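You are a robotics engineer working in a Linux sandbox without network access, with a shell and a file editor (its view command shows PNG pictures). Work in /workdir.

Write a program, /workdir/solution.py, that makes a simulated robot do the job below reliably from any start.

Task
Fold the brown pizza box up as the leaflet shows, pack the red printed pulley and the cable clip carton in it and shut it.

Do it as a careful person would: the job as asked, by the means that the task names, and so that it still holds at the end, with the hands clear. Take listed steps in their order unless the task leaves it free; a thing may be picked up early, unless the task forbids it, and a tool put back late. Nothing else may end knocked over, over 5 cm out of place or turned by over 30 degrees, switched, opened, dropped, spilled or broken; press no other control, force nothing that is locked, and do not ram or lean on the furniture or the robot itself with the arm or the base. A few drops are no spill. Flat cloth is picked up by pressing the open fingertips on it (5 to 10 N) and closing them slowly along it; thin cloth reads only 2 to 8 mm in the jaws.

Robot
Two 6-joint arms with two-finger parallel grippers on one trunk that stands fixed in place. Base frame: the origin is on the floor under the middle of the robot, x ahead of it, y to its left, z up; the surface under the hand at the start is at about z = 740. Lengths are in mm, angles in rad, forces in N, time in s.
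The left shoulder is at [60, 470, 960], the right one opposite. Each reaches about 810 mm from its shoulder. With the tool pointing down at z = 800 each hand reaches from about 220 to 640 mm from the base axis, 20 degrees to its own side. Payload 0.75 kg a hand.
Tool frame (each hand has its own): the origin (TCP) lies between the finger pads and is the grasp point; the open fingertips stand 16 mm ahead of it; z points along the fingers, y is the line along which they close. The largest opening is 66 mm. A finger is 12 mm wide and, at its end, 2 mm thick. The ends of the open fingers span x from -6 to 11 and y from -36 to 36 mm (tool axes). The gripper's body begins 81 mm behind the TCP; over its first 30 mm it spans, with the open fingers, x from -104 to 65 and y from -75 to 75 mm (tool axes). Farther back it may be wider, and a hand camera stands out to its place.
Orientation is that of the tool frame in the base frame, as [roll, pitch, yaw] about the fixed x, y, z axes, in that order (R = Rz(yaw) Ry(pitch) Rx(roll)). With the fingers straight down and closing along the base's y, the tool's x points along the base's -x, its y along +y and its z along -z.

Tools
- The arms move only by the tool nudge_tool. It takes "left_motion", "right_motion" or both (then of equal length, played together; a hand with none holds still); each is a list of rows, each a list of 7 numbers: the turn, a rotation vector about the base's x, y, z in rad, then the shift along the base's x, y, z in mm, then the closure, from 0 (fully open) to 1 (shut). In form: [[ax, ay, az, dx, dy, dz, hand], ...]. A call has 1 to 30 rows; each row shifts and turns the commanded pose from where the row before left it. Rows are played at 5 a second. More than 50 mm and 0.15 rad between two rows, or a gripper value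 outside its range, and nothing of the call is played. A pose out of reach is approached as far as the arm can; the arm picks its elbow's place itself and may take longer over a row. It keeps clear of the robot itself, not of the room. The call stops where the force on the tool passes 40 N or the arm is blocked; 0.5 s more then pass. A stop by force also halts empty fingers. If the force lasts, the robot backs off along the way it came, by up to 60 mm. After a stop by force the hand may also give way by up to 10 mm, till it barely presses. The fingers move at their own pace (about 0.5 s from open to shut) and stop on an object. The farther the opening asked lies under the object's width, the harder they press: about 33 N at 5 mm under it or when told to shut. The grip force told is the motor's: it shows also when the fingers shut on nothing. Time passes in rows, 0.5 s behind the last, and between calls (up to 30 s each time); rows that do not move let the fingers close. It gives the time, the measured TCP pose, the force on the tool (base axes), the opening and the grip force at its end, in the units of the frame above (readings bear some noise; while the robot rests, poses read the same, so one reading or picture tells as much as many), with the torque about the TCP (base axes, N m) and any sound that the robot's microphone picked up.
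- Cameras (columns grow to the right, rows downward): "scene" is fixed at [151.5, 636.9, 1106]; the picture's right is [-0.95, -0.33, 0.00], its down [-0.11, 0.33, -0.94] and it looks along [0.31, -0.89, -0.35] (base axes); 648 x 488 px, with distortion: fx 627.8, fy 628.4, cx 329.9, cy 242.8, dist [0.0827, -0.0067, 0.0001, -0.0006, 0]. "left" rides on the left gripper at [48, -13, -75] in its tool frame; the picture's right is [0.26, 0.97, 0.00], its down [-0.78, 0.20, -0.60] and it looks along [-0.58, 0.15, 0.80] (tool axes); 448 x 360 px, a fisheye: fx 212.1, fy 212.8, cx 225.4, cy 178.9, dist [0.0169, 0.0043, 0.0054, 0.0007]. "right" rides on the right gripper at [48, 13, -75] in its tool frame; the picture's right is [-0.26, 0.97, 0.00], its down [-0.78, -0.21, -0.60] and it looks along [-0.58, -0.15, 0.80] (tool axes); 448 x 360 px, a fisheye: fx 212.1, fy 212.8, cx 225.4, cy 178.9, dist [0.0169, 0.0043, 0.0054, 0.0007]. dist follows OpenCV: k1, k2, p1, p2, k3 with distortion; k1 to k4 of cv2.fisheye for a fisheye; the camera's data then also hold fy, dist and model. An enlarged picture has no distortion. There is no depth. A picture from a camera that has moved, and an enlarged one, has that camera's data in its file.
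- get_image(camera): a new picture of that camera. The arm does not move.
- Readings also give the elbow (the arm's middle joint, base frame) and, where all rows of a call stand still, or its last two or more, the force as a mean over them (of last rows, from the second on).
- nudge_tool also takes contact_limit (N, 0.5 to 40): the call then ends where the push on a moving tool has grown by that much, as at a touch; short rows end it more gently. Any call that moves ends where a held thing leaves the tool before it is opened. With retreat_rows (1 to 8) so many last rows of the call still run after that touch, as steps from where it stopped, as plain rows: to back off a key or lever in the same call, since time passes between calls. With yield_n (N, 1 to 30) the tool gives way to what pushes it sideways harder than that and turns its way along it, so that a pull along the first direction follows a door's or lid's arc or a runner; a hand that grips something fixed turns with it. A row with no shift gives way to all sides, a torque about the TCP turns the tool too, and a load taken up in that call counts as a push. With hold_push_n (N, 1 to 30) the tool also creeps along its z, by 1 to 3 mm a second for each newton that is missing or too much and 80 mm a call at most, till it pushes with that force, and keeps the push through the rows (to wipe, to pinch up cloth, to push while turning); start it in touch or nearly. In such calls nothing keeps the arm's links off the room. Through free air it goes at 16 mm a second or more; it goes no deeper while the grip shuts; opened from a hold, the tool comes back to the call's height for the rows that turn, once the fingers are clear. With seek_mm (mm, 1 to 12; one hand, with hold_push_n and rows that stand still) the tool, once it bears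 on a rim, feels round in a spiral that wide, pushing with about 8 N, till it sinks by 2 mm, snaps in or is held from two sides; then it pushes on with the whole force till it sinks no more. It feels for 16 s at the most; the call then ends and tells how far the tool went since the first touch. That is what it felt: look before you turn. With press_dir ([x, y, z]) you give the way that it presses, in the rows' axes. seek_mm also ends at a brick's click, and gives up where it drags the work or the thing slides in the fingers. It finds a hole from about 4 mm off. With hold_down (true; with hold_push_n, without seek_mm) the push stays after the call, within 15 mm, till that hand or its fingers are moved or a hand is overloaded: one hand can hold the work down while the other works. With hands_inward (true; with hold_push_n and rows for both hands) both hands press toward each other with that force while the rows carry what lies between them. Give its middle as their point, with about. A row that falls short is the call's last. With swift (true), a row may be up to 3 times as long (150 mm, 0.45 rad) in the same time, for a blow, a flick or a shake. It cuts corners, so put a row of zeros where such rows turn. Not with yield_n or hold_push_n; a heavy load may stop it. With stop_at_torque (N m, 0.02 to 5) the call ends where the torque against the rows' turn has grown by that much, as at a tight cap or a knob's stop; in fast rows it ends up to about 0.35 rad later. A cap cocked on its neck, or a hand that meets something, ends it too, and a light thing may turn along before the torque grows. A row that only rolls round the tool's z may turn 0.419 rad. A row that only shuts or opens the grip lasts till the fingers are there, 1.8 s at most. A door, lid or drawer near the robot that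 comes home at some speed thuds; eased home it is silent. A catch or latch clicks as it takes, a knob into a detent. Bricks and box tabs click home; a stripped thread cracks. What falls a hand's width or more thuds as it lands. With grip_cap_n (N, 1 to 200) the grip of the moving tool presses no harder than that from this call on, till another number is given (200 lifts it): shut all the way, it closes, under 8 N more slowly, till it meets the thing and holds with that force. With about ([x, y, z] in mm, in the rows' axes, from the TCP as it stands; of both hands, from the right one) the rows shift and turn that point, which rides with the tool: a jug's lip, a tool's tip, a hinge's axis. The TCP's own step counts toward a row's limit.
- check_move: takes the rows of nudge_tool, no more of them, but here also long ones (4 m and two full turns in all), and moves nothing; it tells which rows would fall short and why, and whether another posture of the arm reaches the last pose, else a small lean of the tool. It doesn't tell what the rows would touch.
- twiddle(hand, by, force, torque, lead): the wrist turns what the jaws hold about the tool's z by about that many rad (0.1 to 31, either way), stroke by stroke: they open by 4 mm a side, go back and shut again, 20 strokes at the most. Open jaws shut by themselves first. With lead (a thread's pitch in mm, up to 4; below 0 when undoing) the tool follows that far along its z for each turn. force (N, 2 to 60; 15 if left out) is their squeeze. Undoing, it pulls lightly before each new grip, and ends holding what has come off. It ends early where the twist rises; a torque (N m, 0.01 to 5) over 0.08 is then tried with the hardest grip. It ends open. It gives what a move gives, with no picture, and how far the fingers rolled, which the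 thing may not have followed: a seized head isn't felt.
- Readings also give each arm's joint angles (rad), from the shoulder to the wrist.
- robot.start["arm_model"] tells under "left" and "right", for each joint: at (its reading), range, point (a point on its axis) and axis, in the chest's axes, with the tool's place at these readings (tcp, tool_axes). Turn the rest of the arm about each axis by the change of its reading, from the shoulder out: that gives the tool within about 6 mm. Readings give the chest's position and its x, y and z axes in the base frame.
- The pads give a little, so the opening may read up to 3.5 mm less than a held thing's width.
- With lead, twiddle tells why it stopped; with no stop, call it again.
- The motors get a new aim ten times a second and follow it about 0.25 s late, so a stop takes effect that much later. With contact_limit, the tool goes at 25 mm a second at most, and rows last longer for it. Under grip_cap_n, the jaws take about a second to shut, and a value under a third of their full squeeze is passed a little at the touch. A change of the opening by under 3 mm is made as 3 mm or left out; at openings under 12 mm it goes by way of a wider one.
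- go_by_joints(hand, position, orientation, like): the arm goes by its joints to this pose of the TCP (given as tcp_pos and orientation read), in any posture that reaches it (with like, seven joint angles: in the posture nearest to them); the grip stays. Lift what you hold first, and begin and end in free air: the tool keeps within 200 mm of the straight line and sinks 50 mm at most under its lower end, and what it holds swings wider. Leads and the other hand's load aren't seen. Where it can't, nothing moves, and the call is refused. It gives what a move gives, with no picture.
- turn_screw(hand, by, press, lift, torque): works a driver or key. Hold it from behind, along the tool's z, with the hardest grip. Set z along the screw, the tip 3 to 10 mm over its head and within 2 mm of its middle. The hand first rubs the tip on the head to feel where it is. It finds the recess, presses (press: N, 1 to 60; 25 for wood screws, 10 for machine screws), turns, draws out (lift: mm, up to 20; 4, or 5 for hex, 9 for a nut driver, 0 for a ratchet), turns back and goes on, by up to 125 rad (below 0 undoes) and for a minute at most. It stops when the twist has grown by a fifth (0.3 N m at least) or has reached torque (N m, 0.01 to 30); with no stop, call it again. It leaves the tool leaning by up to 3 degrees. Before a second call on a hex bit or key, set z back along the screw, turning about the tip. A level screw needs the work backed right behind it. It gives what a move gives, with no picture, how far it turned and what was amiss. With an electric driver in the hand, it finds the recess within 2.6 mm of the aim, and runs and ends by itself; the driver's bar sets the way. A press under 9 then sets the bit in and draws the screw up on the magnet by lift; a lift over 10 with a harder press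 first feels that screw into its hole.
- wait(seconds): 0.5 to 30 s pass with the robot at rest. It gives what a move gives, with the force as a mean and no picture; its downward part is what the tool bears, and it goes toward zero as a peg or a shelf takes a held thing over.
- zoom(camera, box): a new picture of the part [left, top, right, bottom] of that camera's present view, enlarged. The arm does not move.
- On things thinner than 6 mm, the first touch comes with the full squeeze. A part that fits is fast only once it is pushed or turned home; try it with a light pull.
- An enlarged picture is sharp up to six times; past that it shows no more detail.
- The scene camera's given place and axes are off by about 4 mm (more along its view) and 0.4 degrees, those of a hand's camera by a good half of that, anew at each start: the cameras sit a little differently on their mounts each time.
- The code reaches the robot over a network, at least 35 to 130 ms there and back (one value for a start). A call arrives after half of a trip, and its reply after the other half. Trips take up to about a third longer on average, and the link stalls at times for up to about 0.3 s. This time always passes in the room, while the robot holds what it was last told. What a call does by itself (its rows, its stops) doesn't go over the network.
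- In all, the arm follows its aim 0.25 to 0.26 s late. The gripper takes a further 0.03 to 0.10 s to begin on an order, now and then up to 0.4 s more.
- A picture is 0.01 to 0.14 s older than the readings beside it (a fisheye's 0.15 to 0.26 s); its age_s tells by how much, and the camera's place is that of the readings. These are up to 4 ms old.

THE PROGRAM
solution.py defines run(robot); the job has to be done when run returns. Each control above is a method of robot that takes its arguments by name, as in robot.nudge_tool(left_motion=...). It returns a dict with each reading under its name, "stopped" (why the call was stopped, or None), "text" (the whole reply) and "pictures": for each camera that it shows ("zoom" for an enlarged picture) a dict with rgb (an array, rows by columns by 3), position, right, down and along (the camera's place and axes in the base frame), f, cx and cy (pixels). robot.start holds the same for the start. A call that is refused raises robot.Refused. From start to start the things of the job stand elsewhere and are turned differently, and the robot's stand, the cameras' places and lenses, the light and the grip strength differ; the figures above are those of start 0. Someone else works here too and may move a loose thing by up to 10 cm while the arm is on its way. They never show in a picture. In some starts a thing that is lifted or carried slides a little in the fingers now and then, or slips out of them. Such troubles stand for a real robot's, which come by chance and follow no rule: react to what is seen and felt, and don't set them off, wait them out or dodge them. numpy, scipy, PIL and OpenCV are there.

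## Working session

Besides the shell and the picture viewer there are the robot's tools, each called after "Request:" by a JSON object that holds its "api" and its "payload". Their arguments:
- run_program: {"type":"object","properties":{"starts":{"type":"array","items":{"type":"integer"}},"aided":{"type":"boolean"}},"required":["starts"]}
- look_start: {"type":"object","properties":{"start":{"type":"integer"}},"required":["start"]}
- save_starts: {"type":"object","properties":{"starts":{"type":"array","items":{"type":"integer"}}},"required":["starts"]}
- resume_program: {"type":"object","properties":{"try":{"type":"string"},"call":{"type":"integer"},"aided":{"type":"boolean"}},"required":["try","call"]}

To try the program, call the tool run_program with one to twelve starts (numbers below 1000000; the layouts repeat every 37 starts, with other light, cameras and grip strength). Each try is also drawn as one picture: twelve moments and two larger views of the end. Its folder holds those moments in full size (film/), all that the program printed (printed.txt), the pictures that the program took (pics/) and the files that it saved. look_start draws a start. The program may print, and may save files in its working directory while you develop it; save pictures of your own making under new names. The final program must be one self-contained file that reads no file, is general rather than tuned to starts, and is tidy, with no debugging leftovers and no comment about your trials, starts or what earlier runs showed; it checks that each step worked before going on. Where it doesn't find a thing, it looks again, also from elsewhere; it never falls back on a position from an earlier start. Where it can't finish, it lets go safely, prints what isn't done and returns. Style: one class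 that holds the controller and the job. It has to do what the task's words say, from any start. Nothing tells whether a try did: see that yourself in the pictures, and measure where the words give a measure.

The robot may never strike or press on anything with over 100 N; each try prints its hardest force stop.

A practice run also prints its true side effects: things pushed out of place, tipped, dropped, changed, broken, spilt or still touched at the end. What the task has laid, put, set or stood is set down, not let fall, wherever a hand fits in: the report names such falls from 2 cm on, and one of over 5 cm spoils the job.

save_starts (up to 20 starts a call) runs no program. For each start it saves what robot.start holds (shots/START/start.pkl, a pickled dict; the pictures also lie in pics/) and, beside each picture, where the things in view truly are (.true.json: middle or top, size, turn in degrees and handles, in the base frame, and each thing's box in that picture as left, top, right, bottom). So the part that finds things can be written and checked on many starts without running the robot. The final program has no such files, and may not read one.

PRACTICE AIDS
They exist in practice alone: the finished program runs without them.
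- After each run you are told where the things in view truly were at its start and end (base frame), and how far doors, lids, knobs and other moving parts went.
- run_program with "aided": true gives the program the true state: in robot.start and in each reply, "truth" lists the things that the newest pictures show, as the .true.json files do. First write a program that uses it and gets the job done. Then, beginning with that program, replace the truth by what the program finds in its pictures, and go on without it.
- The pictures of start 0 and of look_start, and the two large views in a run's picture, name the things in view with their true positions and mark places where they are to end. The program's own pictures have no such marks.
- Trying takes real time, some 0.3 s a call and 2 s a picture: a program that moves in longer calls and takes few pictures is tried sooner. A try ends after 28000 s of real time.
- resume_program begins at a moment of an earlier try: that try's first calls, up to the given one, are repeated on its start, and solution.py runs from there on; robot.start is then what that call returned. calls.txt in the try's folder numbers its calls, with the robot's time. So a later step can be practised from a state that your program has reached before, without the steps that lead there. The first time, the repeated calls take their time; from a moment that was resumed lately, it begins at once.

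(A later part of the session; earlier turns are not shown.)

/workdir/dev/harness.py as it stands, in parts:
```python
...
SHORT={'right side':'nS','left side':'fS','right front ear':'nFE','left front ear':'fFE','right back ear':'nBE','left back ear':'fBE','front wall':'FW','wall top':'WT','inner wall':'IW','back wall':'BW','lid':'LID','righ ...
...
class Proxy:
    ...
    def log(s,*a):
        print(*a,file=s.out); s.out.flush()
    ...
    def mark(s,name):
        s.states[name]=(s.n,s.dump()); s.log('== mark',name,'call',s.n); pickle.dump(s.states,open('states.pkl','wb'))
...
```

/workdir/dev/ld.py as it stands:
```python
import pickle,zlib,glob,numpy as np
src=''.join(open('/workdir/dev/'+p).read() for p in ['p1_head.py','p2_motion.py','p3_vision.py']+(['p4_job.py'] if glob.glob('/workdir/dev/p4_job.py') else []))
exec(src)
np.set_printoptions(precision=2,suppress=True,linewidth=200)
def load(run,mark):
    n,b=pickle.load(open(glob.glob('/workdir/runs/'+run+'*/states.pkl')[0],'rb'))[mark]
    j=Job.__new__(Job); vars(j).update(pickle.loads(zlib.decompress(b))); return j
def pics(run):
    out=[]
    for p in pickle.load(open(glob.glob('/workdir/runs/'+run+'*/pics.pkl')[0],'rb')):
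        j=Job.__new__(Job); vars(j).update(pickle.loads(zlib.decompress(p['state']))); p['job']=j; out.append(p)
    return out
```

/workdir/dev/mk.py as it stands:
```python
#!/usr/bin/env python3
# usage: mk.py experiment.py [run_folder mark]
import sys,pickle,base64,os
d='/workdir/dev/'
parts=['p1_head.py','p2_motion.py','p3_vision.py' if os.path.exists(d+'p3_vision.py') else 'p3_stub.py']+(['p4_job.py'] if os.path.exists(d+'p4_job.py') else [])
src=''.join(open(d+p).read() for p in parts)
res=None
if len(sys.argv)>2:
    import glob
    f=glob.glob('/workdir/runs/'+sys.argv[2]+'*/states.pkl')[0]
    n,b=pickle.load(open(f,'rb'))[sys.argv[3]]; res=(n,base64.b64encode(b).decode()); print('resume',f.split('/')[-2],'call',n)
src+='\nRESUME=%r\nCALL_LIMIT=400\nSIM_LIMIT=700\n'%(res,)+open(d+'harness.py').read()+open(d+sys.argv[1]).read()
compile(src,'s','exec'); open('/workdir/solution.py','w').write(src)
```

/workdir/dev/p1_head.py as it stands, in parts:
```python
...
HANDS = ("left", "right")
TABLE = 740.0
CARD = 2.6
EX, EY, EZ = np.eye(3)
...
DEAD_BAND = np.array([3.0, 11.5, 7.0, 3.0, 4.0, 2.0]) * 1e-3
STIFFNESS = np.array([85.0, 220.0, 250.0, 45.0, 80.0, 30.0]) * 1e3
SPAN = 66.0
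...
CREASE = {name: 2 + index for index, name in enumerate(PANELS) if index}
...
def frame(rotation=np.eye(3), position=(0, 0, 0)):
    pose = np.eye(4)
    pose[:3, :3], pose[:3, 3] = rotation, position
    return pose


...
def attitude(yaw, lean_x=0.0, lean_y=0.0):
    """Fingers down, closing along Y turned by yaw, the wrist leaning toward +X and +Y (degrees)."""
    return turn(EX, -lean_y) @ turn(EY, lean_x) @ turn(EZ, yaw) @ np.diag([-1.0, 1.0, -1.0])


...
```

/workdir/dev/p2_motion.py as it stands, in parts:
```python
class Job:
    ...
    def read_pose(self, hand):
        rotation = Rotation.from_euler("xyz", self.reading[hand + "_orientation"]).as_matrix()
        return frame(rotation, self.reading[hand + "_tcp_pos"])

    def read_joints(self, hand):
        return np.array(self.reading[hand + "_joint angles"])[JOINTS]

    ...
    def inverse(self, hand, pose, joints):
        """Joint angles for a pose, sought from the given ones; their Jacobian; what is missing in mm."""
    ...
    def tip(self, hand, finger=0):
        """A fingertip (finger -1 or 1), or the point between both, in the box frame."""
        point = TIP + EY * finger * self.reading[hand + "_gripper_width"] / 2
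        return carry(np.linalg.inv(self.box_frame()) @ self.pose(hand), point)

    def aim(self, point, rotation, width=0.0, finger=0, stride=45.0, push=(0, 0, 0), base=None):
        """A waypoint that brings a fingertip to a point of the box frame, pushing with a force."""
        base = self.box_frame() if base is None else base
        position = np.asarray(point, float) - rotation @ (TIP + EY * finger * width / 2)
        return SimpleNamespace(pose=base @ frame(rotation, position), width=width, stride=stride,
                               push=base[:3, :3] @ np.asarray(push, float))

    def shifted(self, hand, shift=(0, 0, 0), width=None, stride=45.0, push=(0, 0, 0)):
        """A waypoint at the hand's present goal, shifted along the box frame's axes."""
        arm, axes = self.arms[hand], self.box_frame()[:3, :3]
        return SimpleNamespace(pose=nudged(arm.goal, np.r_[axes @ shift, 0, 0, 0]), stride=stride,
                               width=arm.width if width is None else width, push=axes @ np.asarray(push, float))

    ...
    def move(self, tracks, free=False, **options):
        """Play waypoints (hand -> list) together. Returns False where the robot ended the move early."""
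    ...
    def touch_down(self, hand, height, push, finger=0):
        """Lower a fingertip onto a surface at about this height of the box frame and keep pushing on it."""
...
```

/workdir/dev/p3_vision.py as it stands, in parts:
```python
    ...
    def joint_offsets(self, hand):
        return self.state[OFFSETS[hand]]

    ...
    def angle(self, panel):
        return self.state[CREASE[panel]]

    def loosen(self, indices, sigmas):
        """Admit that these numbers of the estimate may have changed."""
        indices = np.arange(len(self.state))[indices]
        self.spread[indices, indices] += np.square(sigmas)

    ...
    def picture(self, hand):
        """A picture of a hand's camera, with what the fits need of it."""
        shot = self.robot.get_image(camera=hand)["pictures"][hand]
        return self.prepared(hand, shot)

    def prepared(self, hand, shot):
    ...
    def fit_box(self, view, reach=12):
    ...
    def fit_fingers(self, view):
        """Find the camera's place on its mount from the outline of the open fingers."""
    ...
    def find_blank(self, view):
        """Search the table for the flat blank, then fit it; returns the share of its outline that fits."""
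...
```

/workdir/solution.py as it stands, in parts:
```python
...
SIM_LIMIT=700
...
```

Request:
{"api": "run_program", "payload": {"starts": [2], "aided": true}}

```text
start 2: the program ran to its end; ended at 58 s after 43 calls; force stops 0; side effects: order box is still touched; picture: runs/014_start2/film.png
truly, at the start (base frame, mm): brown pizza box middle [416.0, 74.0, 741.0], turned -180.0 degrees; red printed pulley middle [619.0, -61.0, 748.0], turned 167.0 degrees; brown pizza box inside top [416.0, 72.0, 743.0], turned -180.0 degrees; cable clip carton middle [584.0, 223.0, 748.0], turned 111.0 degrees; purple bed glue middle [287.0, -635.0, 787.0], turned -90.0 degrees; bed cleaner bottle middle [350.0, -590.0, 789.0], turned -90.0 degrees; red oil bottle middle [287.0, -700.0, 784.0], turned -90.0 degrees; orange dusting brush middle [287.0, -765.0, 782.0], turned -90.0 degrees; brown pizza box inner wall middle [415.0, 240.0, 741.0], turned to 0.0 degrees (shut 90.0, open 0.0); brown pizza box wall top middle [415.0, 213.0, 741.0], turned to -0.0 degrees (shut 90.0, open 0.0); brown pizza box front wall middle [415.0, 185.0, 741.0], turned to -0.0 degrees (shut 90.0, open 0.0); red scrap tray middle [505.0, 395.0, 754.0], turned -90.0 degrees; brown pizza box left front ear middle [521.0, 187.0, 741.0], turned to -0.0 degrees (shut 90.0, open 0.0); brown pizza box right front ear middle [309.0, 186.0, 741.0], turned to -0.0 degrees (shut 90.0, open 0.0); teal caddy middle [495.0, -491.0, 757.0], turned -90.0 degrees; white carrying handle middle [325.0, -445.0, 790.0], turned 0.0 degrees
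truly, at the end (base frame, mm): brown pizza box middle [441.0, 69.0, 741.0], turned 171.0 degrees; red printed pulley middle [619.0, -61.0, 748.0], turned 167.0 degrees; brown pizza box inside top [441.0, 67.0, 743.0], turned 171.0 degrees; cable clip carton middle [588.0, 224.0, 748.0], turned 116.0 degrees; brown pizza box back wall middle [424.0, -41.0, 741.0], turned to 0.0 degrees (shut 90.0, open 0.0); brown pizza box right side middle [336.0, 85.0, 741.0], turned to 0.0 degrees (shut 90.0, open 0.0); brown pizza box right back ear middle [320.0, -25.0, 742.0], turned to 0.1 degrees (shut 90.0, open 0.0); brown pizza box right front ear middle [354.0, 196.0, 742.0], turned to 0.0 degrees (shut 90.0, open 0.0); brown pizza box left back ear middle [529.0, -57.0, 742.0], turned to 0.1 degrees (shut 90.0, open 0.0); brown pizza box front wall middle [458.0, 179.0, 741.0], turned to -0.0 degrees (shut 90.0, open 0.0); brown pizza box left side middle [546.0, 52.0, 742.0], turned to 0.1 degrees (shut 90.0, open 0.0); brown pizza box wall top middle [462.0, 206.0, 741.0], turned to 0.0 degrees (shut 90.0, open 0.0); brown pizza box lid middle [408.0, -146.0, 741.0], turned to -0.0 degrees (shut 90.0, open 0.0); brown pizza box inner wall middle [467.0, 233.0, 742.0], turned to -0.0 degrees (shut 90.0, open 0.0); brown pizza box right lid wing middle [313.0, -135.0, 742.0], turned to 0.0 degrees (shut 90.0, open 0.0); brown pizza box left lid wing middle [503.0, -164.0, 742.0], turned to 0.0 degrees (shut 90.0, open 0.0)
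truly, parts that move: brown pizza box inner wall turns from 90 (shut) to 0 (open) degrees: 0 at the start, 0 to 0 on the way, -0 at the end; brown pizza box wall top turns from 90 (shut) to 0 (open) degrees: -0 at the start, -0 to -0 on the way, 0 at the end; brown pizza box front wall turns from 90 (shut) to 0 (open) degrees: -0 at the start, -0 to -0 on the way, -0 at the end; brown pizza box left front ear turns from 90 (shut) to 0 (open) degrees: -0 at the start, -0 to 0.1 on the way, 0.1 at the end; brown pizza box right front ear turns from 90 (shut) to 0 (open) degrees: -0 at the start, -0 to -0 on the way, 0 at the end; brown pizza box lid flap turns from 90 (shut) to 0 (open) degrees: 0 at the start, 0 to 0 on the way, 0 at the end; brown pizza box lid turns from 90 (shut) to 0 (open) degrees: 0 at the start, -0.1 to 0 on the way, -0 at the end; brown pizza box right side turns from 90 (shut) to 0 (open) degrees: 0 at the start, 0 to 0.4 on the way, 0 at the end
```

```bash
cd /workdir; ./lg | cut -c1-150
```

```text
05:18:53
/workdir/runs/014_start2
/workdir/runs/014_start2
#1 3s L tip[379.4 170.8 226.5] lag[-0.1 0.8 -3.5] F[-3.4 3 -0.8] w66 R tip[379.6 -250.3 227.9] lag[-0.2 -0.4 -2.1] F[-3.1 -2 -1.2] w66 box[416, 74, 74
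#2 pic left box[416, 74, 741] 0 t0 
#3 pic right box[416, 74, 741] 0 t0 
 fit right 1.0 [414.7 69.4 0.2] ang [0 0 0 0 0 0 -0 0 -0 -0 -0 0 -0 -0.] dq [5 2 -2 -44 31 38.]
#4 7s L tip[-106.5 45.1 95.9] lag[-1.2 0.3 1.3] F[0.6 -0 2] w66 R tip[-5.5 -57.3 84.9] lag[-5.4 -1.9 -4.9] F[-2.6 -3.4 1.5] w66 box[416, 74, 741] 0 t0
#5 pic left box[416, 74, 741] 0 t0 
 fit left 1.0 [416.1 70 -0.3] ang [0 0 0 0 0 0 -0 0 -0 -0 0 0 -0 -0.] dq [4 3 -8 8 -7 -54.]
#6 pic right box[416, 74, 741] 0 t0 
 fit right 0.99 [414.6 69.1 0.2] ang [0 0 0 0 0 0 -0 0 -0 -0 -0 0 -0 -0.] dq [1 4 -2 -43 32 33.]
#7 9s L tip[-106.9 45.7 18.6] lag[-1.5 0.8 2] F[0.7 -0.5 1.7] w66 R tip[-1.1 -55 12] lag[-1.2 0.2 -1.9] F[-1.9 -2.3 2.3] w0 box[416, 74, 741] 0 t0 
#8 10s R tip[-1.2 -54 2.6] lag[-1.2 1 -0.1] F[-9.4 -9.8 37.8] w0 box[416, 74, 741] 0 t0 
#9 pic left box[416, 74, 741] 0 t0 
 fit left 1.0 [414.4 69.6 0.3] ang [0 0 0 0 0 0 -0 0 -0 -0 -0 0 -0 -0.] dq [8 2 -9 11 -3 -44.]
== mark a call 9
VARIANT square
#10 12s L tip[-102.2 44 19.7] lag[1.1 -0.8 5.1] F[-0.7 2.1 0.9] w66 box[416, 74, 741] 0 t0 
#11 pic left box[416, 74, 741] 0 t0 
 fit left 1.0 [414.5 70.1 0.2] ang [0 0 0 0 0 0 -0 0 -0 -0 -0 0 -0 -0.] dq [8 2 -9 12 -2 -45.]
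#12 13s L tip[-104 45.9 5.3] lag[-0.5 1.6 0.5] F[-4.2 5.5 10.2] w66 box[416, 74, 741] 0 t0 
z0 0.8536917800133601
#13 14s L tip[-74 51.2 11.3] lag[23.6 6.3 5.8] F[-3.1 3.1 2] w66 box[427, 74, 742] -1 t0 
[-106.5 50.2 6]
#14 16s L tip[-71.3 54 26.9] lag[18.9 9 -2.6] F[-0.3 0.3 -2.7] w66 box[427, 74, 742] -1 t0 
VARIANT corner
#15 18s L tip[-103.8 36.9 16.5] lag[0.8 -0.2 0.9] F[-1.1 0.7 1.3] w66 box[427, 74, 742] -1 t0 
#16 pic left box[427, 74, 742] -1 t0 
 fit left 0.59 [415.9 71 0.4] ang [0 0 0 0 0 0 -0 0 -0 -0 0 0 -0 -0.] dq [10 1 -10 17 -2 -41.]
#17 19s L tip[-106.6 36.4 7] lag[-0.8 -0.3 1.7] F[-2.1 4.4 15.4] w66 box[427, 74, 742] -1 t0 
#18 20s L tip[-107 36.7 7] lag[-0.3 0.2 -0] F[2.2 -3 2.2] w66 box[427, 74, 742] -1 t0 
z0 1.7261555353346658
#19 21s L tip[-76.7 42.8 11.8] lag[22.2 5.8 4.5] F[-1.7 3.7 1.4] w66 box[430, 73, 741] -3 t0 
[-108.4 49.4 5.9]
#20 23s L tip[-74.5 45.5 27.5] lag[17 8.2 -3.9] F[0.3 -0.3 -3.3] w66 box[430, 73, 741] -3 t0 
VARIANT corner2
#21 25s L tip[-103.3 54.2 14.4] lag[1 0.2 1.2] F[0.1 0.8 1.5] w66 box[430, 73, 741] -3 t0 
#22 pic left box[430, 73, 741] -3 t0 
 fit left 0.55 [417.3 71.6 -0.1] ang [0 0 0 0 0 0 -0 0 -0 -0 -0 0 -0 -0.] dq [11 2 -9 19 -7 -39.]
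#23 26s L tip[-107.2 54.4 5] lag[-0.8 1.8 1.5] F[-0.9 4.5 13.8] w66 box[430, 73, 741] -3 t0 
#24 27s L tip[-107.3 54.5 5.1] lag[-0.1 0.1 0.1] F[4.1 -4.5 0.6] w66 box[430, 73, 741] -3 t0 
z0 1.8692848181257027
#25 29s L tip[-78.8 60 9] lag[19.9 6 3.9] F[-2.2 2 0.8] w66 box[430, 73, 741] -3 t0 
[-110 49.9 5.2]
#26 30s L tip[-76.1 62 26] lag[15.3 7.8 -3] F[0.1 -0.7 -3.8] w66 box[430, 73, 741] -3 t0 
VARIANT steep
#27 32s L tip[-105.7 41.3 22.6] lag[-0.8 -3.5 1.3] F[-0.8 1.7 2.4] w66 box[430, 73, 741] -3 t0 
#28 pic left box[430, 73, 741] -3 t0 
 fit left 0.95 [426.1 69.8 -2.9] ang [0 0 0 0 0 0 -0 0 -0 -0 -0 0 -0 -0.] dq [11 2 -9 20 -1 -46.]
#29 33s L tip[-117.2 38.1 12.3] lag[-1.4 -2.9 0.9] F[-2.9 3.8 10.6] w66 box[430, 73, 741] -3 t0 
z0 1.0786453489527936
#30 35s L tip[-83.4 50.7 15.1] lag[16 5.7 2.7] F[-2.4 2.8 1.5] w66 box[441, 69, 741] -8 t0 
[-114.3 50.3 3.5]
#31 37s L tip[-78.1 54.9 32.7] lag[14 9.6 -3.8] F[-0.3 -0.7 -3.6] w66 box[441, 68, 741] -9 t0 
#32 pic left box[441, 68, 741] -9 t0 
== mark b call 32
#33 38s L tip[-75.6 50 38.3] lag[4.6 4.8 -3.8] F[-1.4 3 -0.3] w66 box[441, 68, 741] -9 t0 
#34 39s L tip[-70.7 45 43.6] lag[-1.1 -0.1 -1.7] F[-2.5 2.5 1.1] w66 box[441, 68, 741] -9 t0 
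#35 40s L tip[-51.3 44.7 50.3] lag[-0.7 -0.3 -2] F[-3.2 3.1 1.2] w66 box[441, 68, 741] -9 t0 
#36 42s L tip[-87 44 47.] lag[0.4 -1.1 -2.1] F[3.7 -3.6 -2.1] w66 box[441, 68, 741] -9 t0 
#37 45s L tip[-87.2 44.2 47.3] lag[0.2 -0.9 -1.8] F[3.5 -3.8 -2.4] w66 R tip[-5.2 -56.5 5] lag[3.2 -0.4 2.2] F[0.2 0.1 2.1] w0 box[441, 68, 741] -9 t0
#38 47s L tip[-37.2 44.7 47.7] lag[-0.2 -0.3 -2.2] F[-3.3 3.5 0.9] w66 box[441, 69, 741] -9 t0 
#39 48s L tip[-72.6 45.3 56.9] lag[-0 0.3 -2.6] F[3.2 -5.2 -2.3] w66 box[441, 69, 741] -9 t0 
#40 51s L tip[-73 45.7 57] lag[-0.3 0.7 -2.5] F[2.9 -2.3 -3.3] w66 R tip[-5.3 -56.5 5] lag[3.1 -0.4 2.2] F[0.1 -0.4 0.9] w0 box[441, 69, 741] -9 t0 
#41 53s L tip[-25.8 45.2 39.9] lag[-0.9 0.2 -3.1] F[-2.9 2.9 1.5] w66 box[441, 69, 741] -9 t0 
#42 55s L tip[-55 44.2 60.9] lag[0.1 -0.9 -3.2] F[3 -3.5 -2.1] w66 box[441, 69, 741] -9 t0 
#43 58s L tip[-55.2 44.6 61.1] lag[-0.1 -0.5 -3] F[2.7 -3.1 -1.9] w66 R tip[-5.4 -56.4 5] lag[3 -0.3 2.2] F[0.2 -0.9 1.3] w0 box[441, 69, 741] -9 t0 
```

```bash
cd /workdir/dev; grep -n '!!' ../runs/014_start2/log.txt | cut -c150-500 | head; python3 -c "
import pickle
for n,r,c in pickle.load(open('../runs/014_start2/raw.pkl','rb'))[2:9]:
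    print(n,r['t'],r['right_tcp_pos'],r['right_force'],c['right'][:3,3].round(1),r['stopped'],[l for l in r['text'].split('\n') if not l.startswith(('left_','right_','chest','t:'))])
"; sed -i 's/cut -c1-150//' ../lg; cat ../lg
```

```text
7 8.8 [420.6, 7.6, 770.9] [-1.9, -2.3, 2.3] [425.   12.2 773.8] None ["left joints allow a turn about the tool's z of: [2.618, -3.316]", "right joints allow a turn about the tool's z of: [2.793, -3.316]"]
8 10.0 [420.9, 8.1, 761.3] [-9.4, -9.8, 37.8] [406.4  -8.7 711.6] None ["right joints allow a turn about the tool's z of: [2.793, -3.142]"]
10 11.8 [421.6, 10.4, 765.0] [0.7, 1.1, 1.1] [406.4  -8.7 711.6] None ["left joints allow a turn about the tool's z of: [2.618, -3.316]"]
12 13.1 [421.5, 10.3, 764.8] [0.4, 0.8, 0.6] [406.4  -8.7 711.6] None ["left joints allow a turn about the tool's z of: [2.618, -3.316]"]
13 14.3 [421.5, 10.1, 764.6] [-0.4, 0.1, 1.1] [406.4  -8.7 711.6] None ["left joints allow a turn about the tool's z of: [2.618, -3.316]"]
14 16.1 [421.3, 9.9, 764.4] [-0.4, 0.4, 0.0] [406.4  -8.7 711.6] None ["left joints allow a turn about the tool's z of: [2.618, -3.491]"]
15 17.7 [421.3, 9.8, 764.2] [-0.5, 1.5, 1.0] [406.4  -8.7 711.6] None ["left joints allow a turn about the tool's z of: [2.269, -3.665]"]
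#!/bin/bash
f=$(ls -d /workdir/runs/${1}* | tail -1); date +%T; echo $f; sed 's/\. / /g; s/  */ /g; s/\[ /[/g; s/ \]/]/g; s/\.0\([],]\)/\1/g' $f/log.txt | cut -c1-${W:-330}
```

```bash
cd /workdir/dev; sed -i 's/STIFFNESS = np.array(\[85.0, 220.0, 250.0, 45.0, 80.0, 30.0\])/STIFFNESS = np.array([85.0, 260.0, 400.0, 70.0, 140.0, 40.0])/' p1_head.py
cat > e5.py <<'E'
CALL_LIMIT=90; SIM_LIMIT=130
def experiment(j,P):
    W=frame(position=(0,0,TABLE))
    A=attitude(0,0,0)
    j.move({'left':[j.aim((400,170,100),attitude(0,0,15),0,base=W),j.aim((400,170,15),attitude(0,0,15),0,base=W)],'right':[j.aim((400,-170,100),A,0,base=W),j.aim((400,-170,15),A,0,base=W)]},free=True)
    for h in HANDS: j.touch_down(h,0,14)
    j.reading=P.wait(seconds=2)
    base={h:j.arms[h].bias.copy() for h in HANDS}
    for k,d in enumerate([.04,.02,.02,.04,.03,.05]):
        for s in (1,-1,0):
            for h in HANDS: j.arms[h].bias=base[h]+np.eye(6)[k]*d*s
            j.move({h:[j.shifted(h,push=(0,0,-14))]*3 for h in HANDS})
    j.reading=P.wait(seconds=3)
E
./mk.py e5.py
cat > an2.py <<'E'
from ld import *
import sys
j=load('014','a')
raw=pickle.load(open(glob.glob('/workdir/runs/'+sys.argv[1]+'*/raw.pkl')[0],'rb'))
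for h in HANDS:
    D=[];T=[]
    for n,r,cmd in raw[-20:]:
        j.reading=r; q=j.read_joints(h)
        qm,J,_=j.inverse(h,j.read_pose(h),q); qc,_,_=j.inverse(h,cmd[h],qm)
        w=np.r_[r[h+'_force'],np.array(r[h+'_ft_torque'])*1000]
        D.append(qc-qm); T.append(-J.T@w/1000)
        if h=='left': print(n,((qc-qm)*1000).round(),T[-1],w[:3],r[h+'_tcp_pos'])
    D=np.array(D);T=np.array(T)
    for k in range(6):
        p=np.polyfit(D[:,k],T[:,k],1); print(h,k,p.round(2),'res',(T[:,k]-np.polyval(p,D[:,k])).std().round(3),'range',np.ptp(D[:,k]).round(3))
E
```

```text
(no output)
```

Request:
{"api": "run_program", "payload": {"starts": [2]}}

```text
start 2: the program ran to its end; ended at 36 s after 25 calls; force stops 0; side effects: order box front is still touched; order box lid is still touched; picture: runs/015_start2/film.png
truly, at the start (base frame, mm): brown pizza box middle [416.0, 74.0, 741.0], turned -180.0 degrees; red printed pulley middle [619.0, -61.0, 748.0], turned 167.0 degrees; brown pizza box inside top [416.0, 72.0, 743.0], turned -180.0 degrees; cable clip carton middle [584.0, 223.0, 748.0], turned 111.0 degrees; purple bed glue middle [287.0, -635.0, 787.0], turned -90.0 degrees; bed cleaner bottle middle [350.0, -590.0, 789.0], turned -90.0 degrees; red oil bottle middle [287.0, -700.0, 784.0], turned -90.0 degrees; orange dusting brush middle [287.0, -765.0, 782.0], turned -90.0 degrees; brown pizza box inner wall middle [415.0, 240.0, 741.0], turned to 0.0 degrees (shut 90.0, open 0.0); brown pizza box wall top middle [415.0, 213.0, 741.0], turned to -0.0 degrees (shut 90.0, open 0.0); brown pizza box front wall middle [415.0, 185.0, 741.0], turned to -0.0 degrees (shut 90.0, open 0.0); red scrap tray middle [505.0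, 395.0, 754.0], turned -90.0 degrees; brown pizza box left front ear middle [521.0, 187.0, 741.0], turned to -0.0 degrees (shut 90.0, open 0.0); brown pizza box right front ear middle [309.0, 186.0, 741.0], turned to -0.0 degrees (shut 90.0, open 0.0); teal caddy middle [495.0, -491.0, 757.0], turned -90.0 degrees; white carrying handle middle [325.0, -445.0, 790.0], turned 0.0 degrees
truly, at the end (base frame, mm): brown pizza box middle [417.0, 73.0, 742.0], turned -180.0 degrees; red printed pulley middle [619.0, -61.0, 748.0], turned 167.0 degrees; brown pizza box inside top [417.0, 71.0, 743.0], turned -180.0 degrees; cable clip carton middle [584.0, 223.0, 748.0], turned 111.0 degrees; brown pizza box front wall middle [416.0, 184.0, 741.0], turned to 0.1 degrees (shut 90.0, open 0.0); brown pizza box lid middle [418.0, -145.0, 741.0], turned to 0.2 degrees (shut 90.0, open 0.0); brown pizza box wall top middle [416.0, 212.0, 741.0], turned to 0.1 degrees (shut 90.0, open 0.0); brown pizza box inner wall middle [415.0, 239.0, 742.0], turned to 0.0 degrees (shut 90.0, open 0.0); brown pizza box lid flap middle [419.0, -246.0, 741.0], turned to 0.1 degrees (shut 90.0, open 0.0); brown pizza box right lid wing middle [322.0, -149.0, 742.0], turned to 0.1 degrees (shut 90.0, open 0.0); brown pizza box right front ear middle [310.0, 184.0, 742.0], turned to 0.1 degrees (shut 90.0, open 0.0); brown pizza box left lid wing middle [514.0, -147.0, 742.0], turned to 0.1 degrees (shut 90.0, open 0.0); brown pizza box left front ear middle [522.0, 186.0, 742.0], turned to 0.1 degrees (shut 90.0, open 0.0); brown pizza box right side middle [310.0, 72.0, 742.0], turned to 0.0 degrees (shut 90.0, open 0.0); brown pizza box back wall middle [417.0, -39.0, 742.0], turned to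 -0.3 degrees (shut 90.0, open 0.0); brown pizza box left side middle [523.0, 73.0, 742.0], turned to 0.0 degrees (shut 90.0, open 0.0)
truly, parts that move: brown pizza box inner wall turns from 90 (shut) to 0 (open) degrees: 0 at the start, 0 to 0 on the way, 0 at the end; brown pizza box wall top turns from 90 (shut) to 0 (open) degrees: -0 at the start, -0 to 0.1 on the way, 0.1 at the end; brown pizza box front wall turns from 90 (shut) to 0 (open) degrees: -0 at the start, -0 to 0.1 on the way, 0.1 at the end; brown pizza box left front ear turns from 90 (shut) to 0 (open) degrees: -0 at the start, -0 to 0.1 on the way, 0.1 at the end; brown pizza box right front ear turns from 90 (shut) to 0 (open) degrees: -0 at the start, -0 to 0.1 on the way, 0.1 at the end; brown pizza box lid turns from 90 (shut) to 0 (open) degrees: 0 at the start, 0 to 0.2 on the way, 0.2 at the end; brown pizza box lid flap turns from 90 (shut) to 0 (open) degrees: 0 at the start, 0 to 0.1 on the way, 0.1 at the end; brown pizza box right lid wing turns from 90 (shut) to 0 (open) degrees: 0 at the start, 0 to 0.1 on the way, 0.1 at the end
```

```bash
cd /workdir/dev; python3 an2.py 015
```

```text
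6 [-0. 15.  2. -4.  8. -3.] [ 0.02  4.4   3.57 -0.5   0.81 -0.04] [ 3.3 -2.8  8.1] [398.7, 176.4, 758.1]
7 [39. 18. -4. -2. 16.  0.] [ 2.59  4.5   3.34  0.17  1.1  -0.04] [5.8 2.5 8.6] [398.6, 176.5, 758.0]
8 [-33.  18.  -5. -10.  11.  -6.] [-2.18  3.44  2.12 -0.83  0.05 -0.02] [-2.1 -4.7  7.1] [399.9, 179.1, 758.1]
9 [ 8. 17. -4. -3. 12. -9.] [ 0.75  5.06  3.8  -0.36  0.82 -0.06] [ 4.1 -1.3  9.9] [400.3, 179.9, 757.8]
10 [ 8. 38. -6. -7. 13. -5.] [ 0.49  6.93  2.7  -0.33 -0.13 -0.06] [-1.6  2.6 16.7] [400.4, 179.9, 757.8]
11 [ 7. -2. -6. -6. 11.  0.] [ 0.38  0.77  1.6  -0.07  0.75 -0.  ] [ 3.4 -1.8  0. ] [399.5, 179.9, 758.0]
12 [ 7. 18. -6. -7. 12.  0.] [ 0.47  3.03  2.38 -0.13  0.56  0.01] [ 2.8 -0.9  5.8] [399.3, 179.8, 757.8]
13 [  6.  22.   6. -11.  18.  -3.] [ 0.38  5.1   5.15 -0.53  1.73 -0.02] [ 6.4 -4.5  7.6] [398.2, 179.9, 757.8]
14 [  2.  16. -20.   6.   9. -10.] [ 0.22  0.84 -1.31  0.2  -0.87  0.02] [-4.   4.1  4.3] [399.6, 178.2, 758.2]
15 [ 3. 17. -3. -1. 14. -2.] [ 0.6   4.73  3.57 -0.22  0.79  0.03] [ 3.8 -1.3  9.2] [399.7, 178.2, 758.0]
16 [  6.  17.  -5.  10.  10. -11.] [0.42 1.29 0.65 0.09 0.18 0.07] [0.4 1.  2.7] [398.3, 177.2, 758.1]
17 [ -7.  20.  -6. -19.  17.  -4.] [-0.55  4.25  3.56 -0.71  0.92 -0.13] [ 2.3 -4.   7.4] [397.6, 177.2, 758.0]
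18 [-1. 19. -6.  1. 12. -4.] [ 0.01  2.21  1.33 -0.09  0.25  0.03] [ 0.4 -0.3  4.6] [397.6, 177.5, 758.1]
19 [ 1. 20. -5. -4. 13. -5.] [ 0.08  2.83  2.16 -0.35  0.6  -0.07] [ 1.5 -1.4  5.1] [392.7, 179.2, 758.0]
20 [ -2.  21. -10.   3.   1.  -9.] [ 0.38  2.04  0.24 -0.06 -0.45 -0.06] [-1.3  2.2  6. ] [399.5, 177.2, 758.1]
21 [ 2. 20. -9. -6. 15. -2.] [ 0.37  1.84  1.26 -0.12  0.33 -0.04] [1.1 0.  3.6] [397.8, 178.5, 758.1]
22 [-0. 21. -9.  4. 15. -8.] [ 0.63  2.99  2.01 -0.14  0.57 -0.04] [1.7 0.2 5.8] [397.6, 178.8, 757.9]
23 [ 1. 20. -9. -8. 14.  0.] [ 0.01  2.26  1.86 -0.24  0.41 -0.02] [ 1.8 -1.5  4.2] [397.4, 178.2, 758.1]
24 [ 1. 20. -9. -1. 13. -5.] [ 0.37  3.28  1.87 -0.18  0.32 -0.03] [0.8 0.3 7. ] [397.4, 178.6, 758.0]
25 [ 1. 20. -9. -1. 13. -5.] [ 0.17  2.79  1.29 -0.18  0.07 -0.03] [-0.2  0.6  6.4] [397.4, 178.6, 758.0]
left 0 [64.81  0.13] res 0.206 range 0.072
left 1 [141.04   0.57] res 1.249 range 0.04
left 2 [247.44   3.67] res 0.73 range 0.026
left 3 [30.96 -0.12] res 0.169 range 0.029
left 4 [96.21 -0.75] res 0.428 range 0.017
left 5 [-1.34 -0.03] res 0.043 range 0.012
right 0 [63.21  0.28] res 0.206 range 0.072
right 1 [154.66   2.32] res 1.149 range 0.038
right 2 [214.26   3.19] res 0.821 range 0.028
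right 3 [38.04 -0.97] res 0.177 range 0.027
right 4 [79.31  0.61] res 0.51 range 0.043
right 5 [5.06 0.12] res 0.043 range 0.025
```

```bash
cd /workdir/dev; sed -i 's/STIFFNESS = np.array(\[85.0, 260.0, 400.0, 70.0, 140.0, 40.0\])/STIFFNESS = np.array([80.0, 240.0, 380.0, 60.0, 130.0, 40.0])/' p1_head.py
cat >> harness.py <<'E'
import os,re
START=int(re.search(r'start(\d+)',os.getcwd()).group(1)) if re.search(r'start(\d+)',os.getcwd()) else 0
def look(j,P,h,reach=12):
    v=j.picture(h); sh=j.fit_box(v,reach)
    P.log('  fit',h,round(sh,2),j.state[:3],' '.join('%s=%.0f'%(k,j.angle(k)) for k in CREASE if abs(j.angle(k))>1),'dq',(j.joint_offsets(h)*1000).round())
    return sh
def ang(P,n): return P.truth['brown pizza box '+{v:k for k,v in SHORT.items()}[n]]['now']
E
cat > e4.py <<'E'
CALL_LIMIT=90; SIM_LIMIT=130
def experiment(j,P):
    for h in HANDS: j.fit_fingers(j.prepared(h,j.reading['pictures'][h]))
    W=frame(position=(0,0,TABLE))
    j.move({'left':[j.aim((380,170,230),attitude(-90,0,5),66,base=W)],'right':[j.aim((380,-250,230),attitude(90,0,-5),66,base=W)]},free=True)
    j.find_blank(j.picture('left')); look(j,P,'right',28)
    H=attitude(0,-10,-35); L=[attitude(-90,-8,0),attitude(-105,-8,8),attitude(-75,-8,8),attitude(-90,-20,0)][START//37%4]
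    j.move({'right':[j.aim((0,-45,90),H,66)],'left':[j.aim((-136,35,90),L,66,-1)]},free=True)
    look(j,P,'left'); look(j,P,'right')
    j.move({'right':[j.aim((0,-45,14),H)],'left':[j.aim((-136,35,12),L,66,-1)]},free=True)
    j.touch_down('right',CARD,20)
    j.loosen(slice(0,3),[2,2,.7]); look(j,P,'left')
    j.move({'left':[j.aim((-135,35,8),L,66,-1)]},free=True)
    z0=j.touch_down('left',0,4,-1); P.log('z0',z0)
    P.mark('a')
    def arc(a,r,f=0,fz=0,**k):
        d=np.array([-np.cos(np.radians(a)),0,np.sin(np.radians(a))])
        return j.aim(np.array([-81.5,35,z0])+r*d,L,66,-1,stride=8,push=-f*d-EZ*fz,**k)
    j.move({'left':[arc(0,49,3,3),arc(0,49,7,4)]}); P.log(j.tip('left',-1))
    j.move({'left':[arc(0,49,10,3)],'right':[j.shifted('right',push=(-4,0,-20))]}); P.log(j.tip('left',-1))
    j.move({'left':[arc(10,49,10),arc(20,49,10),arc(30,48,10)]}); P.log(j.tip('left',-1))
    j.picture('left')
    if ang(P,'nS')<10: return
    P.mark('b')
    j.move({'left':[arc(45,42,5)]})
    j.move({'left':[arc(60,38)]})
    for a in (90,110,130):
        j.move({'left':[arc(a,40)]})
        j.move({'left':[arc(a-25,42),arc(a-45,52)]})
        j.reading=P.wait(seconds=2)
E
./mk.py e4.py; cat > ../lgs <<'E'
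#!/bin/bash
# last N lines of all logs of a run
for f in /workdir/runs/${1}*; do echo $f; sed 's/\. / /g; s/  */ /g; s/\[ /[/g; s/ \]/]/g; s/\.0\([],]\)/\1/g' $f/log.txt | tail -n ${2:-12} | cut -c1-${W:-260}; done; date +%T
E
chmod +x ../lgs
```

```text
(no output)
```

Request:
{"api": "run_program", "payload": {"starts": [2,39,76,113], "aided": true}}

```text
start 2: the program ran to its end; ended at 16 s after 15 calls; force stops 0; side effects: order box is still touched; picture: runs/016_start2/film.png
truly, at the start (base frame, mm): brown pizza box middle [416.0, 74.0, 741.0], turned -180.0 degrees; red printed pulley middle [619.0, -61.0, 748.0], turned 167.0 degrees; brown pizza box inside top [416.0, 72.0, 743.0], turned -180.0 degrees; cable clip carton middle [584.0, 223.0, 748.0], turned 111.0 degrees; purple bed glue middle [287.0, -635.0, 787.0], turned -90.0 degrees; bed cleaner bottle middle [350.0, -590.0, 789.0], turned -90.0 degrees; red oil bottle middle [287.0, -700.0, 784.0], turned -90.0 degrees; orange dusting brush middle [287.0, -765.0, 782.0], turned -90.0 degrees; brown pizza box inner wall middle [415.0, 240.0, 741.0], turned to 0.0 degrees (shut 90.0, open 0.0); brown pizza box wall top middle [415.0, 213.0, 741.0], turned to -0.0 degrees (shut 90.0, open 0.0); brown pizza box front wall middle [415.0, 185.0, 741.0], turned to -0.0 degrees (shut 90.0, open 0.0); red scrap tray middle [505.0, 395.0, 754.0], turned -90.0 degrees; brown pizza box left front ear middle [521.0, 187.0, 741.0], turned to -0.0 degrees (shut 90.0, open 0.0); brown pizza box right front ear middle [309.0, 186.0, 741.0], turned to -0.0 degrees (shut 90.0, open 0.0); teal caddy middle [495.0, -491.0, 757.0], turned -90.0 degrees; white carrying handle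 middle [325.0, -445.0, 790.0], turned 0.0 degrees
truly, at the end (base frame, mm): brown pizza box middle [419.0, 76.0, 741.0], turned 179.0 degrees; red printed pulley middle [619.0, -61.0, 748.0], turned 167.0 degrees; brown pizza box inside top [419.0, 74.0, 743.0], turned 179.0 degrees; cable clip carton middle [584.0, 223.0, 748.0], turned 111.0 degrees; brown pizza box back wall middle [418.0, -35.0, 742.0], turned to 0.2 degrees (shut 90.0, open 0.0); brown pizza box right side middle [312.0, 77.0, 741.0], turned to 0.1 degrees (shut 90.0, open 0.0); brown pizza box right front ear middle [314.0, 189.0, 742.0], turned to 0.0 degrees (shut 90.0, open 0.0); brown pizza box front wall middle [420.0, 187.0, 742.0], turned to 0.0 degrees (shut 90.0, open 0.0); brown pizza box left back ear middle [524.0, -36.0, 742.0], turned to 0.1 degrees (shut 90.0, open 0.0); brown pizza box left side middle [525.0, 75.0, 742.0], turned to 0.1 degrees (shut 90.0, open 0.0); brown pizza box right back ear middle [312.0, -34.0, 741.0], turned to 0.1 degrees (shut 90.0, open 0.0); brown pizza box wall top middle [420.0, 215.0, 742.0], turned to -0.0 degrees (shut 90.0, open 0.0); brown pizza box inner wall middle [420.0, 243.0, 742.0], turned to -0.0 degrees (shut 90.0, open 0.0); brown pizza box lid middle [417.0, -141.0, 742.0], turned to -0.2 degrees (shut 90.0, open 0.0); brown pizza box left lid wing middle [513.0, -145.0, 742.0], turned to -0.0 degrees (shut 90.0, open 0.0); brown pizza box right lid wing middle [321.0, -144.0, 742.0], turned to -0.0 degrees (shut 90.0, open 0.0)
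truly, parts that move: brown pizza box inner wall turns from 90 (shut) to 0 (open) degrees: 0 at the start, 0 to 0 on the way, -0 at the end; brown pizza box wall top turns from 90 (shut) to 0 (open) degrees: -0 at the start, -0 to -0 on the way, -0 at the end; brown pizza box front wall turns from 90 (shut) to 0 (open) degrees: -0 at the start, -0 to -0 on the way, 0 at the end; brown pizza box left front ear turns from 90 (shut) to 0 (open) degrees: -0 at the start, -0 to -0 on the way, -0 at the end; brown pizza box right front ear turns from 90 (shut) to 0 (open) degrees: -0 at the start, -0 to -0 on the way, 0 at the end; brown pizza box lid flap turns from 90 (shut) to 0 (open) degrees: 0 at the start, 0 to 0 on the way, 0 at the end; brown pizza box lid turns from 90 (shut) to 0 (open) degrees: 0 at the start, -0.2 to 0 on the way, -0.2 at the end; brown pizza box right side turns from 90 (shut) to 0 (open) degrees: 0 at the start, 0 to 0.1 on the way, 0.1 at the end

start 39: the program ran to its end; ended at 18 s after 17 calls; force stops 0; side effects: order box is still touched; picture: runs/016_start39/film.png
truly, at the start (base frame, mm): brown pizza box middle [416.0, 74.0, 741.0], turned -180.0 degrees; red printed pulley middle [619.0, -61.0, 748.0], turned 167.0 degrees; brown pizza box inside top [416.0, 72.0, 743.0], turned -180.0 degrees; cable clip carton middle [584.0, 223.0, 748.0], turned 111.0 degrees; brown pizza box wall top middle [415.0, 213.0, 741.0], turned to -0.0 degrees (shut 90.0, open 0.0); brown pizza box inner wall middle [415.0, 240.0, 741.0], turned to 0.0 degrees (shut 90.0, open 0.0); brown pizza box front wall middle [415.0, 185.0, 741.0], turned to -0.0 degrees (shut 90.0, open 0.0); purple bed glue middle [287.0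, -635.0, 787.0], turned -90.0 degrees; bed cleaner bottle middle [350.0, -590.0, 789.0], turned -90.0 degrees; brown pizza box right front ear middle [309.0, 185.0, 741.0], turned to -0.0 degrees (shut 90.0, open 0.0); red oil bottle middle [287.0, -700.0, 784.0], turned -90.0 degrees; orange dusting brush middle [287.0, -765.0, 782.0], turned -90.0 degrees; brown pizza box left front ear middle [521.0, 187.0, 741.0], turned to -0.0 degrees (shut 90.0, open 0.0); brown pizza box right side middle [310.0, 73.0, 741.0], turned to 0.0 degrees (shut 90.0, open 0.0); brown pizza box left side middle [522.0, 74.0, 741.0], turned to 0.0 degrees (shut 90.0, open 0.0); red scrap tray middle [505.0, 395.0, 754.0], turned -90.0 degrees
truly, at the end (base frame, mm): brown pizza box middle [417.0, 74.0, 741.0], turned 180.0 degrees; red printed pulley middle [619.0, -61.0, 748.0], turned 167.0 degrees; brown pizza box inside top [417.0, 73.0, 743.0], turned 180.0 degrees; cable clip carton middle [584.0, 223.0, 748.0], turned 111.0 degrees; brown pizza box back wall middle [417.0, -37.0, 741.0], turned to 0.1 degrees (shut 90.0, open 0.0); brown pizza box right side middle [311.0, 75.0, 742.0], turned to 0.6 degrees (shut 90.0, open 0.0); brown pizza box right front ear middle [312.0, 187.0, 742.0], turned to -0.0 degrees (shut 90.0, open 0.0); brown pizza box front wall middle [418.0, 186.0, 742.0], turned to 0.1 degrees (shut 90.0, open 0.0); brown pizza box left side middle [524.0, 74.0, 742.0], turned to 0.1 degrees (shut 90.0, open 0.0); brown pizza box left back ear middle [523.0, -37.0, 742.0], turned to 0.1 degrees (shut 90.0, open 0.0); brown pizza box right back ear middle [311.0, -36.0, 742.0], turned to 0.1 degrees (shut 90.0, open 0.0); brown pizza box wall top middle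 [418.0, 214.0, 742.0], turned to -0.0 degrees (shut 90.0, open 0.0); brown pizza box inner wall middle [418.0, 241.0, 742.0], turned to -0.0 degrees (shut 90.0, open 0.0); brown pizza box lid middle [416.0, -143.0, 742.0], turned to -0.1 degrees (shut 90.0, open 0.0); brown pizza box left lid wing middle [512.0, -146.0, 742.0], turned to -0.0 degrees (shut 90.0, open 0.0); brown pizza box right lid wing middle [320.0, -146.0, 742.0], turned to -0.0 degrees (shut 90.0, open 0.0)
truly, parts that move: brown pizza box wall top turns from 90 (shut) to 0 (open) degrees: -0 at the start, -0 to -0 on the way, -0 at the end; brown pizza box inner wall turns from 90 (shut) to 0 (open) degrees: 0 at the start, 0 to 0 on the way, -0 at the end; brown pizza box front wall turns from 90 (shut) to 0 (open) degrees: -0 at the start, -0 to 0.1 on the way, 0.1 at the end; brown pizza box right front ear turns from 90 (shut) to 0 (open) degrees: -0 at the start, -0 to -0 on the way, -0 at the end; brown pizza box left front ear turns from 90 (shut) to 0 (open) degrees: -0 at the start, -0 to -0 on the way, -0 at the end; brown pizza box right side turns from 90 (shut) to 0 (open) degrees: 0 at the start, 0 to 0.6 on the way, 0.6 at the end; brown pizza box left side turns from 90 (shut) to 0 (open) degrees: 0 at the start, 0 to 0.1 on the way, 0.1 at the end; brown pizza box lid flap turns from 90 (shut) to 0 (open) degrees: 0 at the start, 0 to 0 on the way, 0 at the end

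start 76: the program ran to its end; ended at 16 s after 16 calls; force stops 0; side effects: order box is still touched; picture: runs/016_start76/film.png
truly, at the start (base frame, mm): brown pizza box middle [416.0, 74.0, 741.0], turned -180.0 degrees; red printed pulley middle [619.0, -61.0, 748.0], turned 167.0 degrees; brown pizza box inside top [416.0, 72.0, 743.0], turned -180.0 degrees; cable clip carton middle [584.0, 223.0, 748.0], turned 111.0 degrees; brown pizza box right lid wing middle [321.0, -147.0, 741.0], turned to 0.0 degrees (shut 90.0, open 0.0); clogged drive shaft middle [505.0, 770.0, 779.0], turned -90.0 degrees; brown pizza box lid middle [417.0, -143.0, 741.0], turned to 0.0 degrees (shut 90.0, open 0.0); brown pizza box right back ear middle [311.0, -38.0, 741.0], turned to 0.0 degrees (shut 90.0, open 0.0); big white gear middle [490.0, 600.0, 808.0], turned -90.0 degrees; brown pizza box back wall middle [417.0, -37.0, 741.0], turned to -0.0 degrees (shut 90.0, open 0.0); green bearing cover middle [490.0, 600.0, 791.0], turned -90.0 degrees; orange shaft holder middle [505.0, 770.0, 747.0], turned -90.0 degrees; brown pizza box lid flap middle [418.0, -245.0, 741.0], turned to 0.0 degrees (shut 90.0, open 0.0); black thumb nut middle [490.0, 538.0, 804.0], turned -90.0 degrees; brown pizza box left lid wing middle [513.0, -146.0, 741.0], turned to 0.0 degrees (shut 90.0, open 0.0); brown pizza box right side middle [310.0, 73.0, 741.0], turned to 0.0 degrees (shut 90.0, open 0.0)
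truly, at the end (base frame, mm): brown pizza box middle [419.0, 75.0, 741.0], turned 180.0 degrees; red printed pulley middle [619.0, -61.0, 748.0], turned 167.0 degrees; brown pizza box inside top [419.0, 74.0, 743.0], turned 180.0 degrees; cable clip carton middle [584.0, 223.0, 748.0], turned 111.0 degrees; brown pizza box back wall middle [418.0, -36.0, 741.0], turned to 0.1 degrees (shut 90.0, open 0.0); brown pizza box right side middle [313.0, 76.0, 741.0], turned to 0.1 degrees (shut 90.0, open 0.0); brown pizza box right front ear middle [314.0, 189.0, 742.0], turned to -0.0 degrees (shut 90.0, open 0.0); brown pizza box front wall middle [420.0, 187.0, 742.0], turned to 0.4 degrees (shut 90.0, open 0.0); brown pizza box left side middle [525.0, 75.0, 742.0], turned to 0.1 degrees (shut 90.0, open 0.0); brown pizza box right back ear middle [312.0, -35.0, 742.0], turned to 0.1 degrees (shut 90.0, open 0.0); brown pizza box left back ear middle [524.0, -36.0, 742.0], turned to 0.1 degrees (shut 90.0, open 0.0); brown pizza box wall top middle [420.0, 214.0, 742.0], turned to -0.0 degrees (shut 90.0, open 0.0); brown pizza box inner wall middle [420.0, 242.0, 742.0], turned to -0.0 degrees (shut 90.0, open 0.0); brown pizza box lid middle [418.0, -142.0, 742.0], turned to -0.1 degrees (shut 90.0, open 0.0); brown pizza box right lid wing middle [322.0, -144.0, 742.0], turned to -0.0 degrees (shut 90.0, open 0.0); brown pizza box left lid wing middle [514.0, -146.0, 742.0], turned to -0.0 degrees (shut 90.0, open 0.0)
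truly, parts that move: brown pizza box right lid wing turns from 90 (shut) to 0 (open) degrees: 0 at the start, 0 to 0 on the way, -0 at the end; brown pizza box lid turns from 90 (shut) to 0 (open) degrees: 0 at the start, -0.2 to 0 on the way, -0.1 at the end; brown pizza box right back ear turns from 90 (shut) to 0 (open) degrees: 0 at the start, 0 to 0.1 on the way, 0.1 at the end; brown pizza box back wall turns from 90 (shut) to 0 (open) degrees: -0 at the start, -0 to 0.2 on the way, 0.1 at the end; brown pizza box lid flap turns from 90 (shut) to 0 (open) degrees: 0 at the start, 0 to 0 on the way, 0 at the end; brown pizza box left lid wing turns from 90 (shut) to 0 (open) degrees: 0 at the start, 0 to 0 on the way, -0 at the end; brown pizza box right side turns from 90 (shut) to 0 (open) degrees: 0 at the start, 0 to 0.1 on the way, 0.1 at the end; brown pizza box front wall turns from 90 (shut) to 0 (open) degrees: -0 at the start, -0 to 0.4 on the way, 0.4 at the end

start 113: the program ran to its end; ended at 17 s after 16 calls; force stops 0; side effects: order box is still touched; picture: runs/016_start113/film.png
truly, at the start (base frame, mm): brown pizza box middle [416.0, 74.0, 741.0], turned -180.0 degrees; red printed pulley middle [619.0, -61.0, 748.0], turned 167.0 degrees; brown pizza box inside top [416.0, 72.0, 743.0], turned -180.0 degrees; cable clip carton middle [584.0, 223.0, 748.0], turned 111.0 degrees; red scrap tray middle [505.0, 395.0, 754.0], turned -90.0 degrees; black thumb nut middle [490.0, 538.0, 804.0], turned -90.0 degrees; purple bed glue middle [287.0, -635.0, 787.0], turned -90.0 degrees; bed cleaner bottle middle [350.0, -590.0, 789.0], turned -90.0 degrees; red oil bottle middle [287.0, -700.0, 784.0], turned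 -90.0 degrees; orange dusting brush middle [287.0, -765.0, 782.0], turned -90.0 degrees; brown pizza box inner wall middle [415.0, 240.0, 741.0], turned to 0.0 degrees (shut 90.0, open 0.0); brown pizza box wall top middle [415.0, 213.0, 741.0], turned to -0.0 degrees (shut 90.0, open 0.0); big white gear middle [490.0, 600.0, 808.0], turned -90.0 degrees; brown pizza box left front ear middle [521.0, 187.0, 741.0], turned to -0.0 degrees (shut 90.0, open 0.0); green bearing cover middle [490.0, 600.0, 791.0], turned -90.0 degrees; brown pizza box front wall middle [415.0, 185.0, 741.0], turned to -0.0 degrees (shut 90.0, open 0.0)
truly, at the end (base frame, mm): brown pizza box middle [418.0, 74.0, 741.0], turned 180.0 degrees; red printed pulley middle [619.0, -61.0, 748.0], turned 167.0 degrees; brown pizza box inside top [418.0, 72.0, 743.0], turned 180.0 degrees; cable clip carton middle [584.0, 223.0, 748.0], turned 111.0 degrees; brown pizza box back wall middle [417.0, -37.0, 742.0], turned to 0.2 degrees (shut 90.0, open 0.0); brown pizza box right side middle [311.0, 74.0, 741.0], turned to 0.1 degrees (shut 90.0, open 0.0); brown pizza box right front ear middle [312.0, 187.0, 742.0], turned to -0.0 degrees (shut 90.0, open 0.0); brown pizza box front wall middle [418.0, 185.0, 742.0], turned to 0.1 degrees (shut 90.0, open 0.0); brown pizza box left side middle [524.0, 74.0, 741.0], turned to 0.1 degrees (shut 90.0, open 0.0); brown pizza box left back ear middle [523.0, -37.0, 742.0], turned to 0.1 degrees (shut 90.0, open 0.0); brown pizza box right back ear middle [311.0, -36.0, 741.0], turned to 0.1 degrees (shut 90.0, open 0.0); brown pizza box wall top middle [418.0, 213.0, 742.0], turned to -0.0 degrees (shut 90.0, open 0.0); brown pizza box inner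 wall middle [418.0, 241.0, 742.0], turned to -0.0 degrees (shut 90.0, open 0.0); brown pizza box lid middle [417.0, -143.0, 742.0], turned to -0.2 degrees (shut 90.0, open 0.0); brown pizza box left lid wing middle [513.0, -147.0, 742.0], turned to -0.0 degrees (shut 90.0, open 0.0); brown pizza box right lid wing middle [321.0, -146.0, 742.0], turned to 0.0 degrees (shut 90.0, open 0.0)
truly, parts that move: brown pizza box inner wall turns from 90 (shut) to 0 (open) degrees: 0 at the start, 0 to 0 on the way, -0 at the end; brown pizza box wall top turns from 90 (shut) to 0 (open) degrees: -0 at the start, -0 to -0 on the way, -0 at the end; brown pizza box left front ear turns from 90 (shut) to 0 (open) degrees: -0 at the start, -0 to -0 on the way, -0 at the end; brown pizza box front wall turns from 90 (shut) to 0 (open) degrees: -0 at the start, -0 to 0.1 on the way, 0.1 at the end; brown pizza box lid flap turns from 90 (shut) to 0 (open) degrees: 0 at the start, 0 to 0 on the way, 0 at the end; brown pizza box right front ear turns from 90 (shut) to 0 (open) degrees: -0 at the start, -0 to -0 on the way, -0 at the end; brown pizza box lid turns from 90 (shut) to 0 (open) degrees: 0 at the start, -0.2 to 0 on the way, -0.2 at the end; brown pizza box right lid wing turns from 90 (shut) to 0 (open) degrees: 0 at the start, 0 to 0 on the way, 0 at the end
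```

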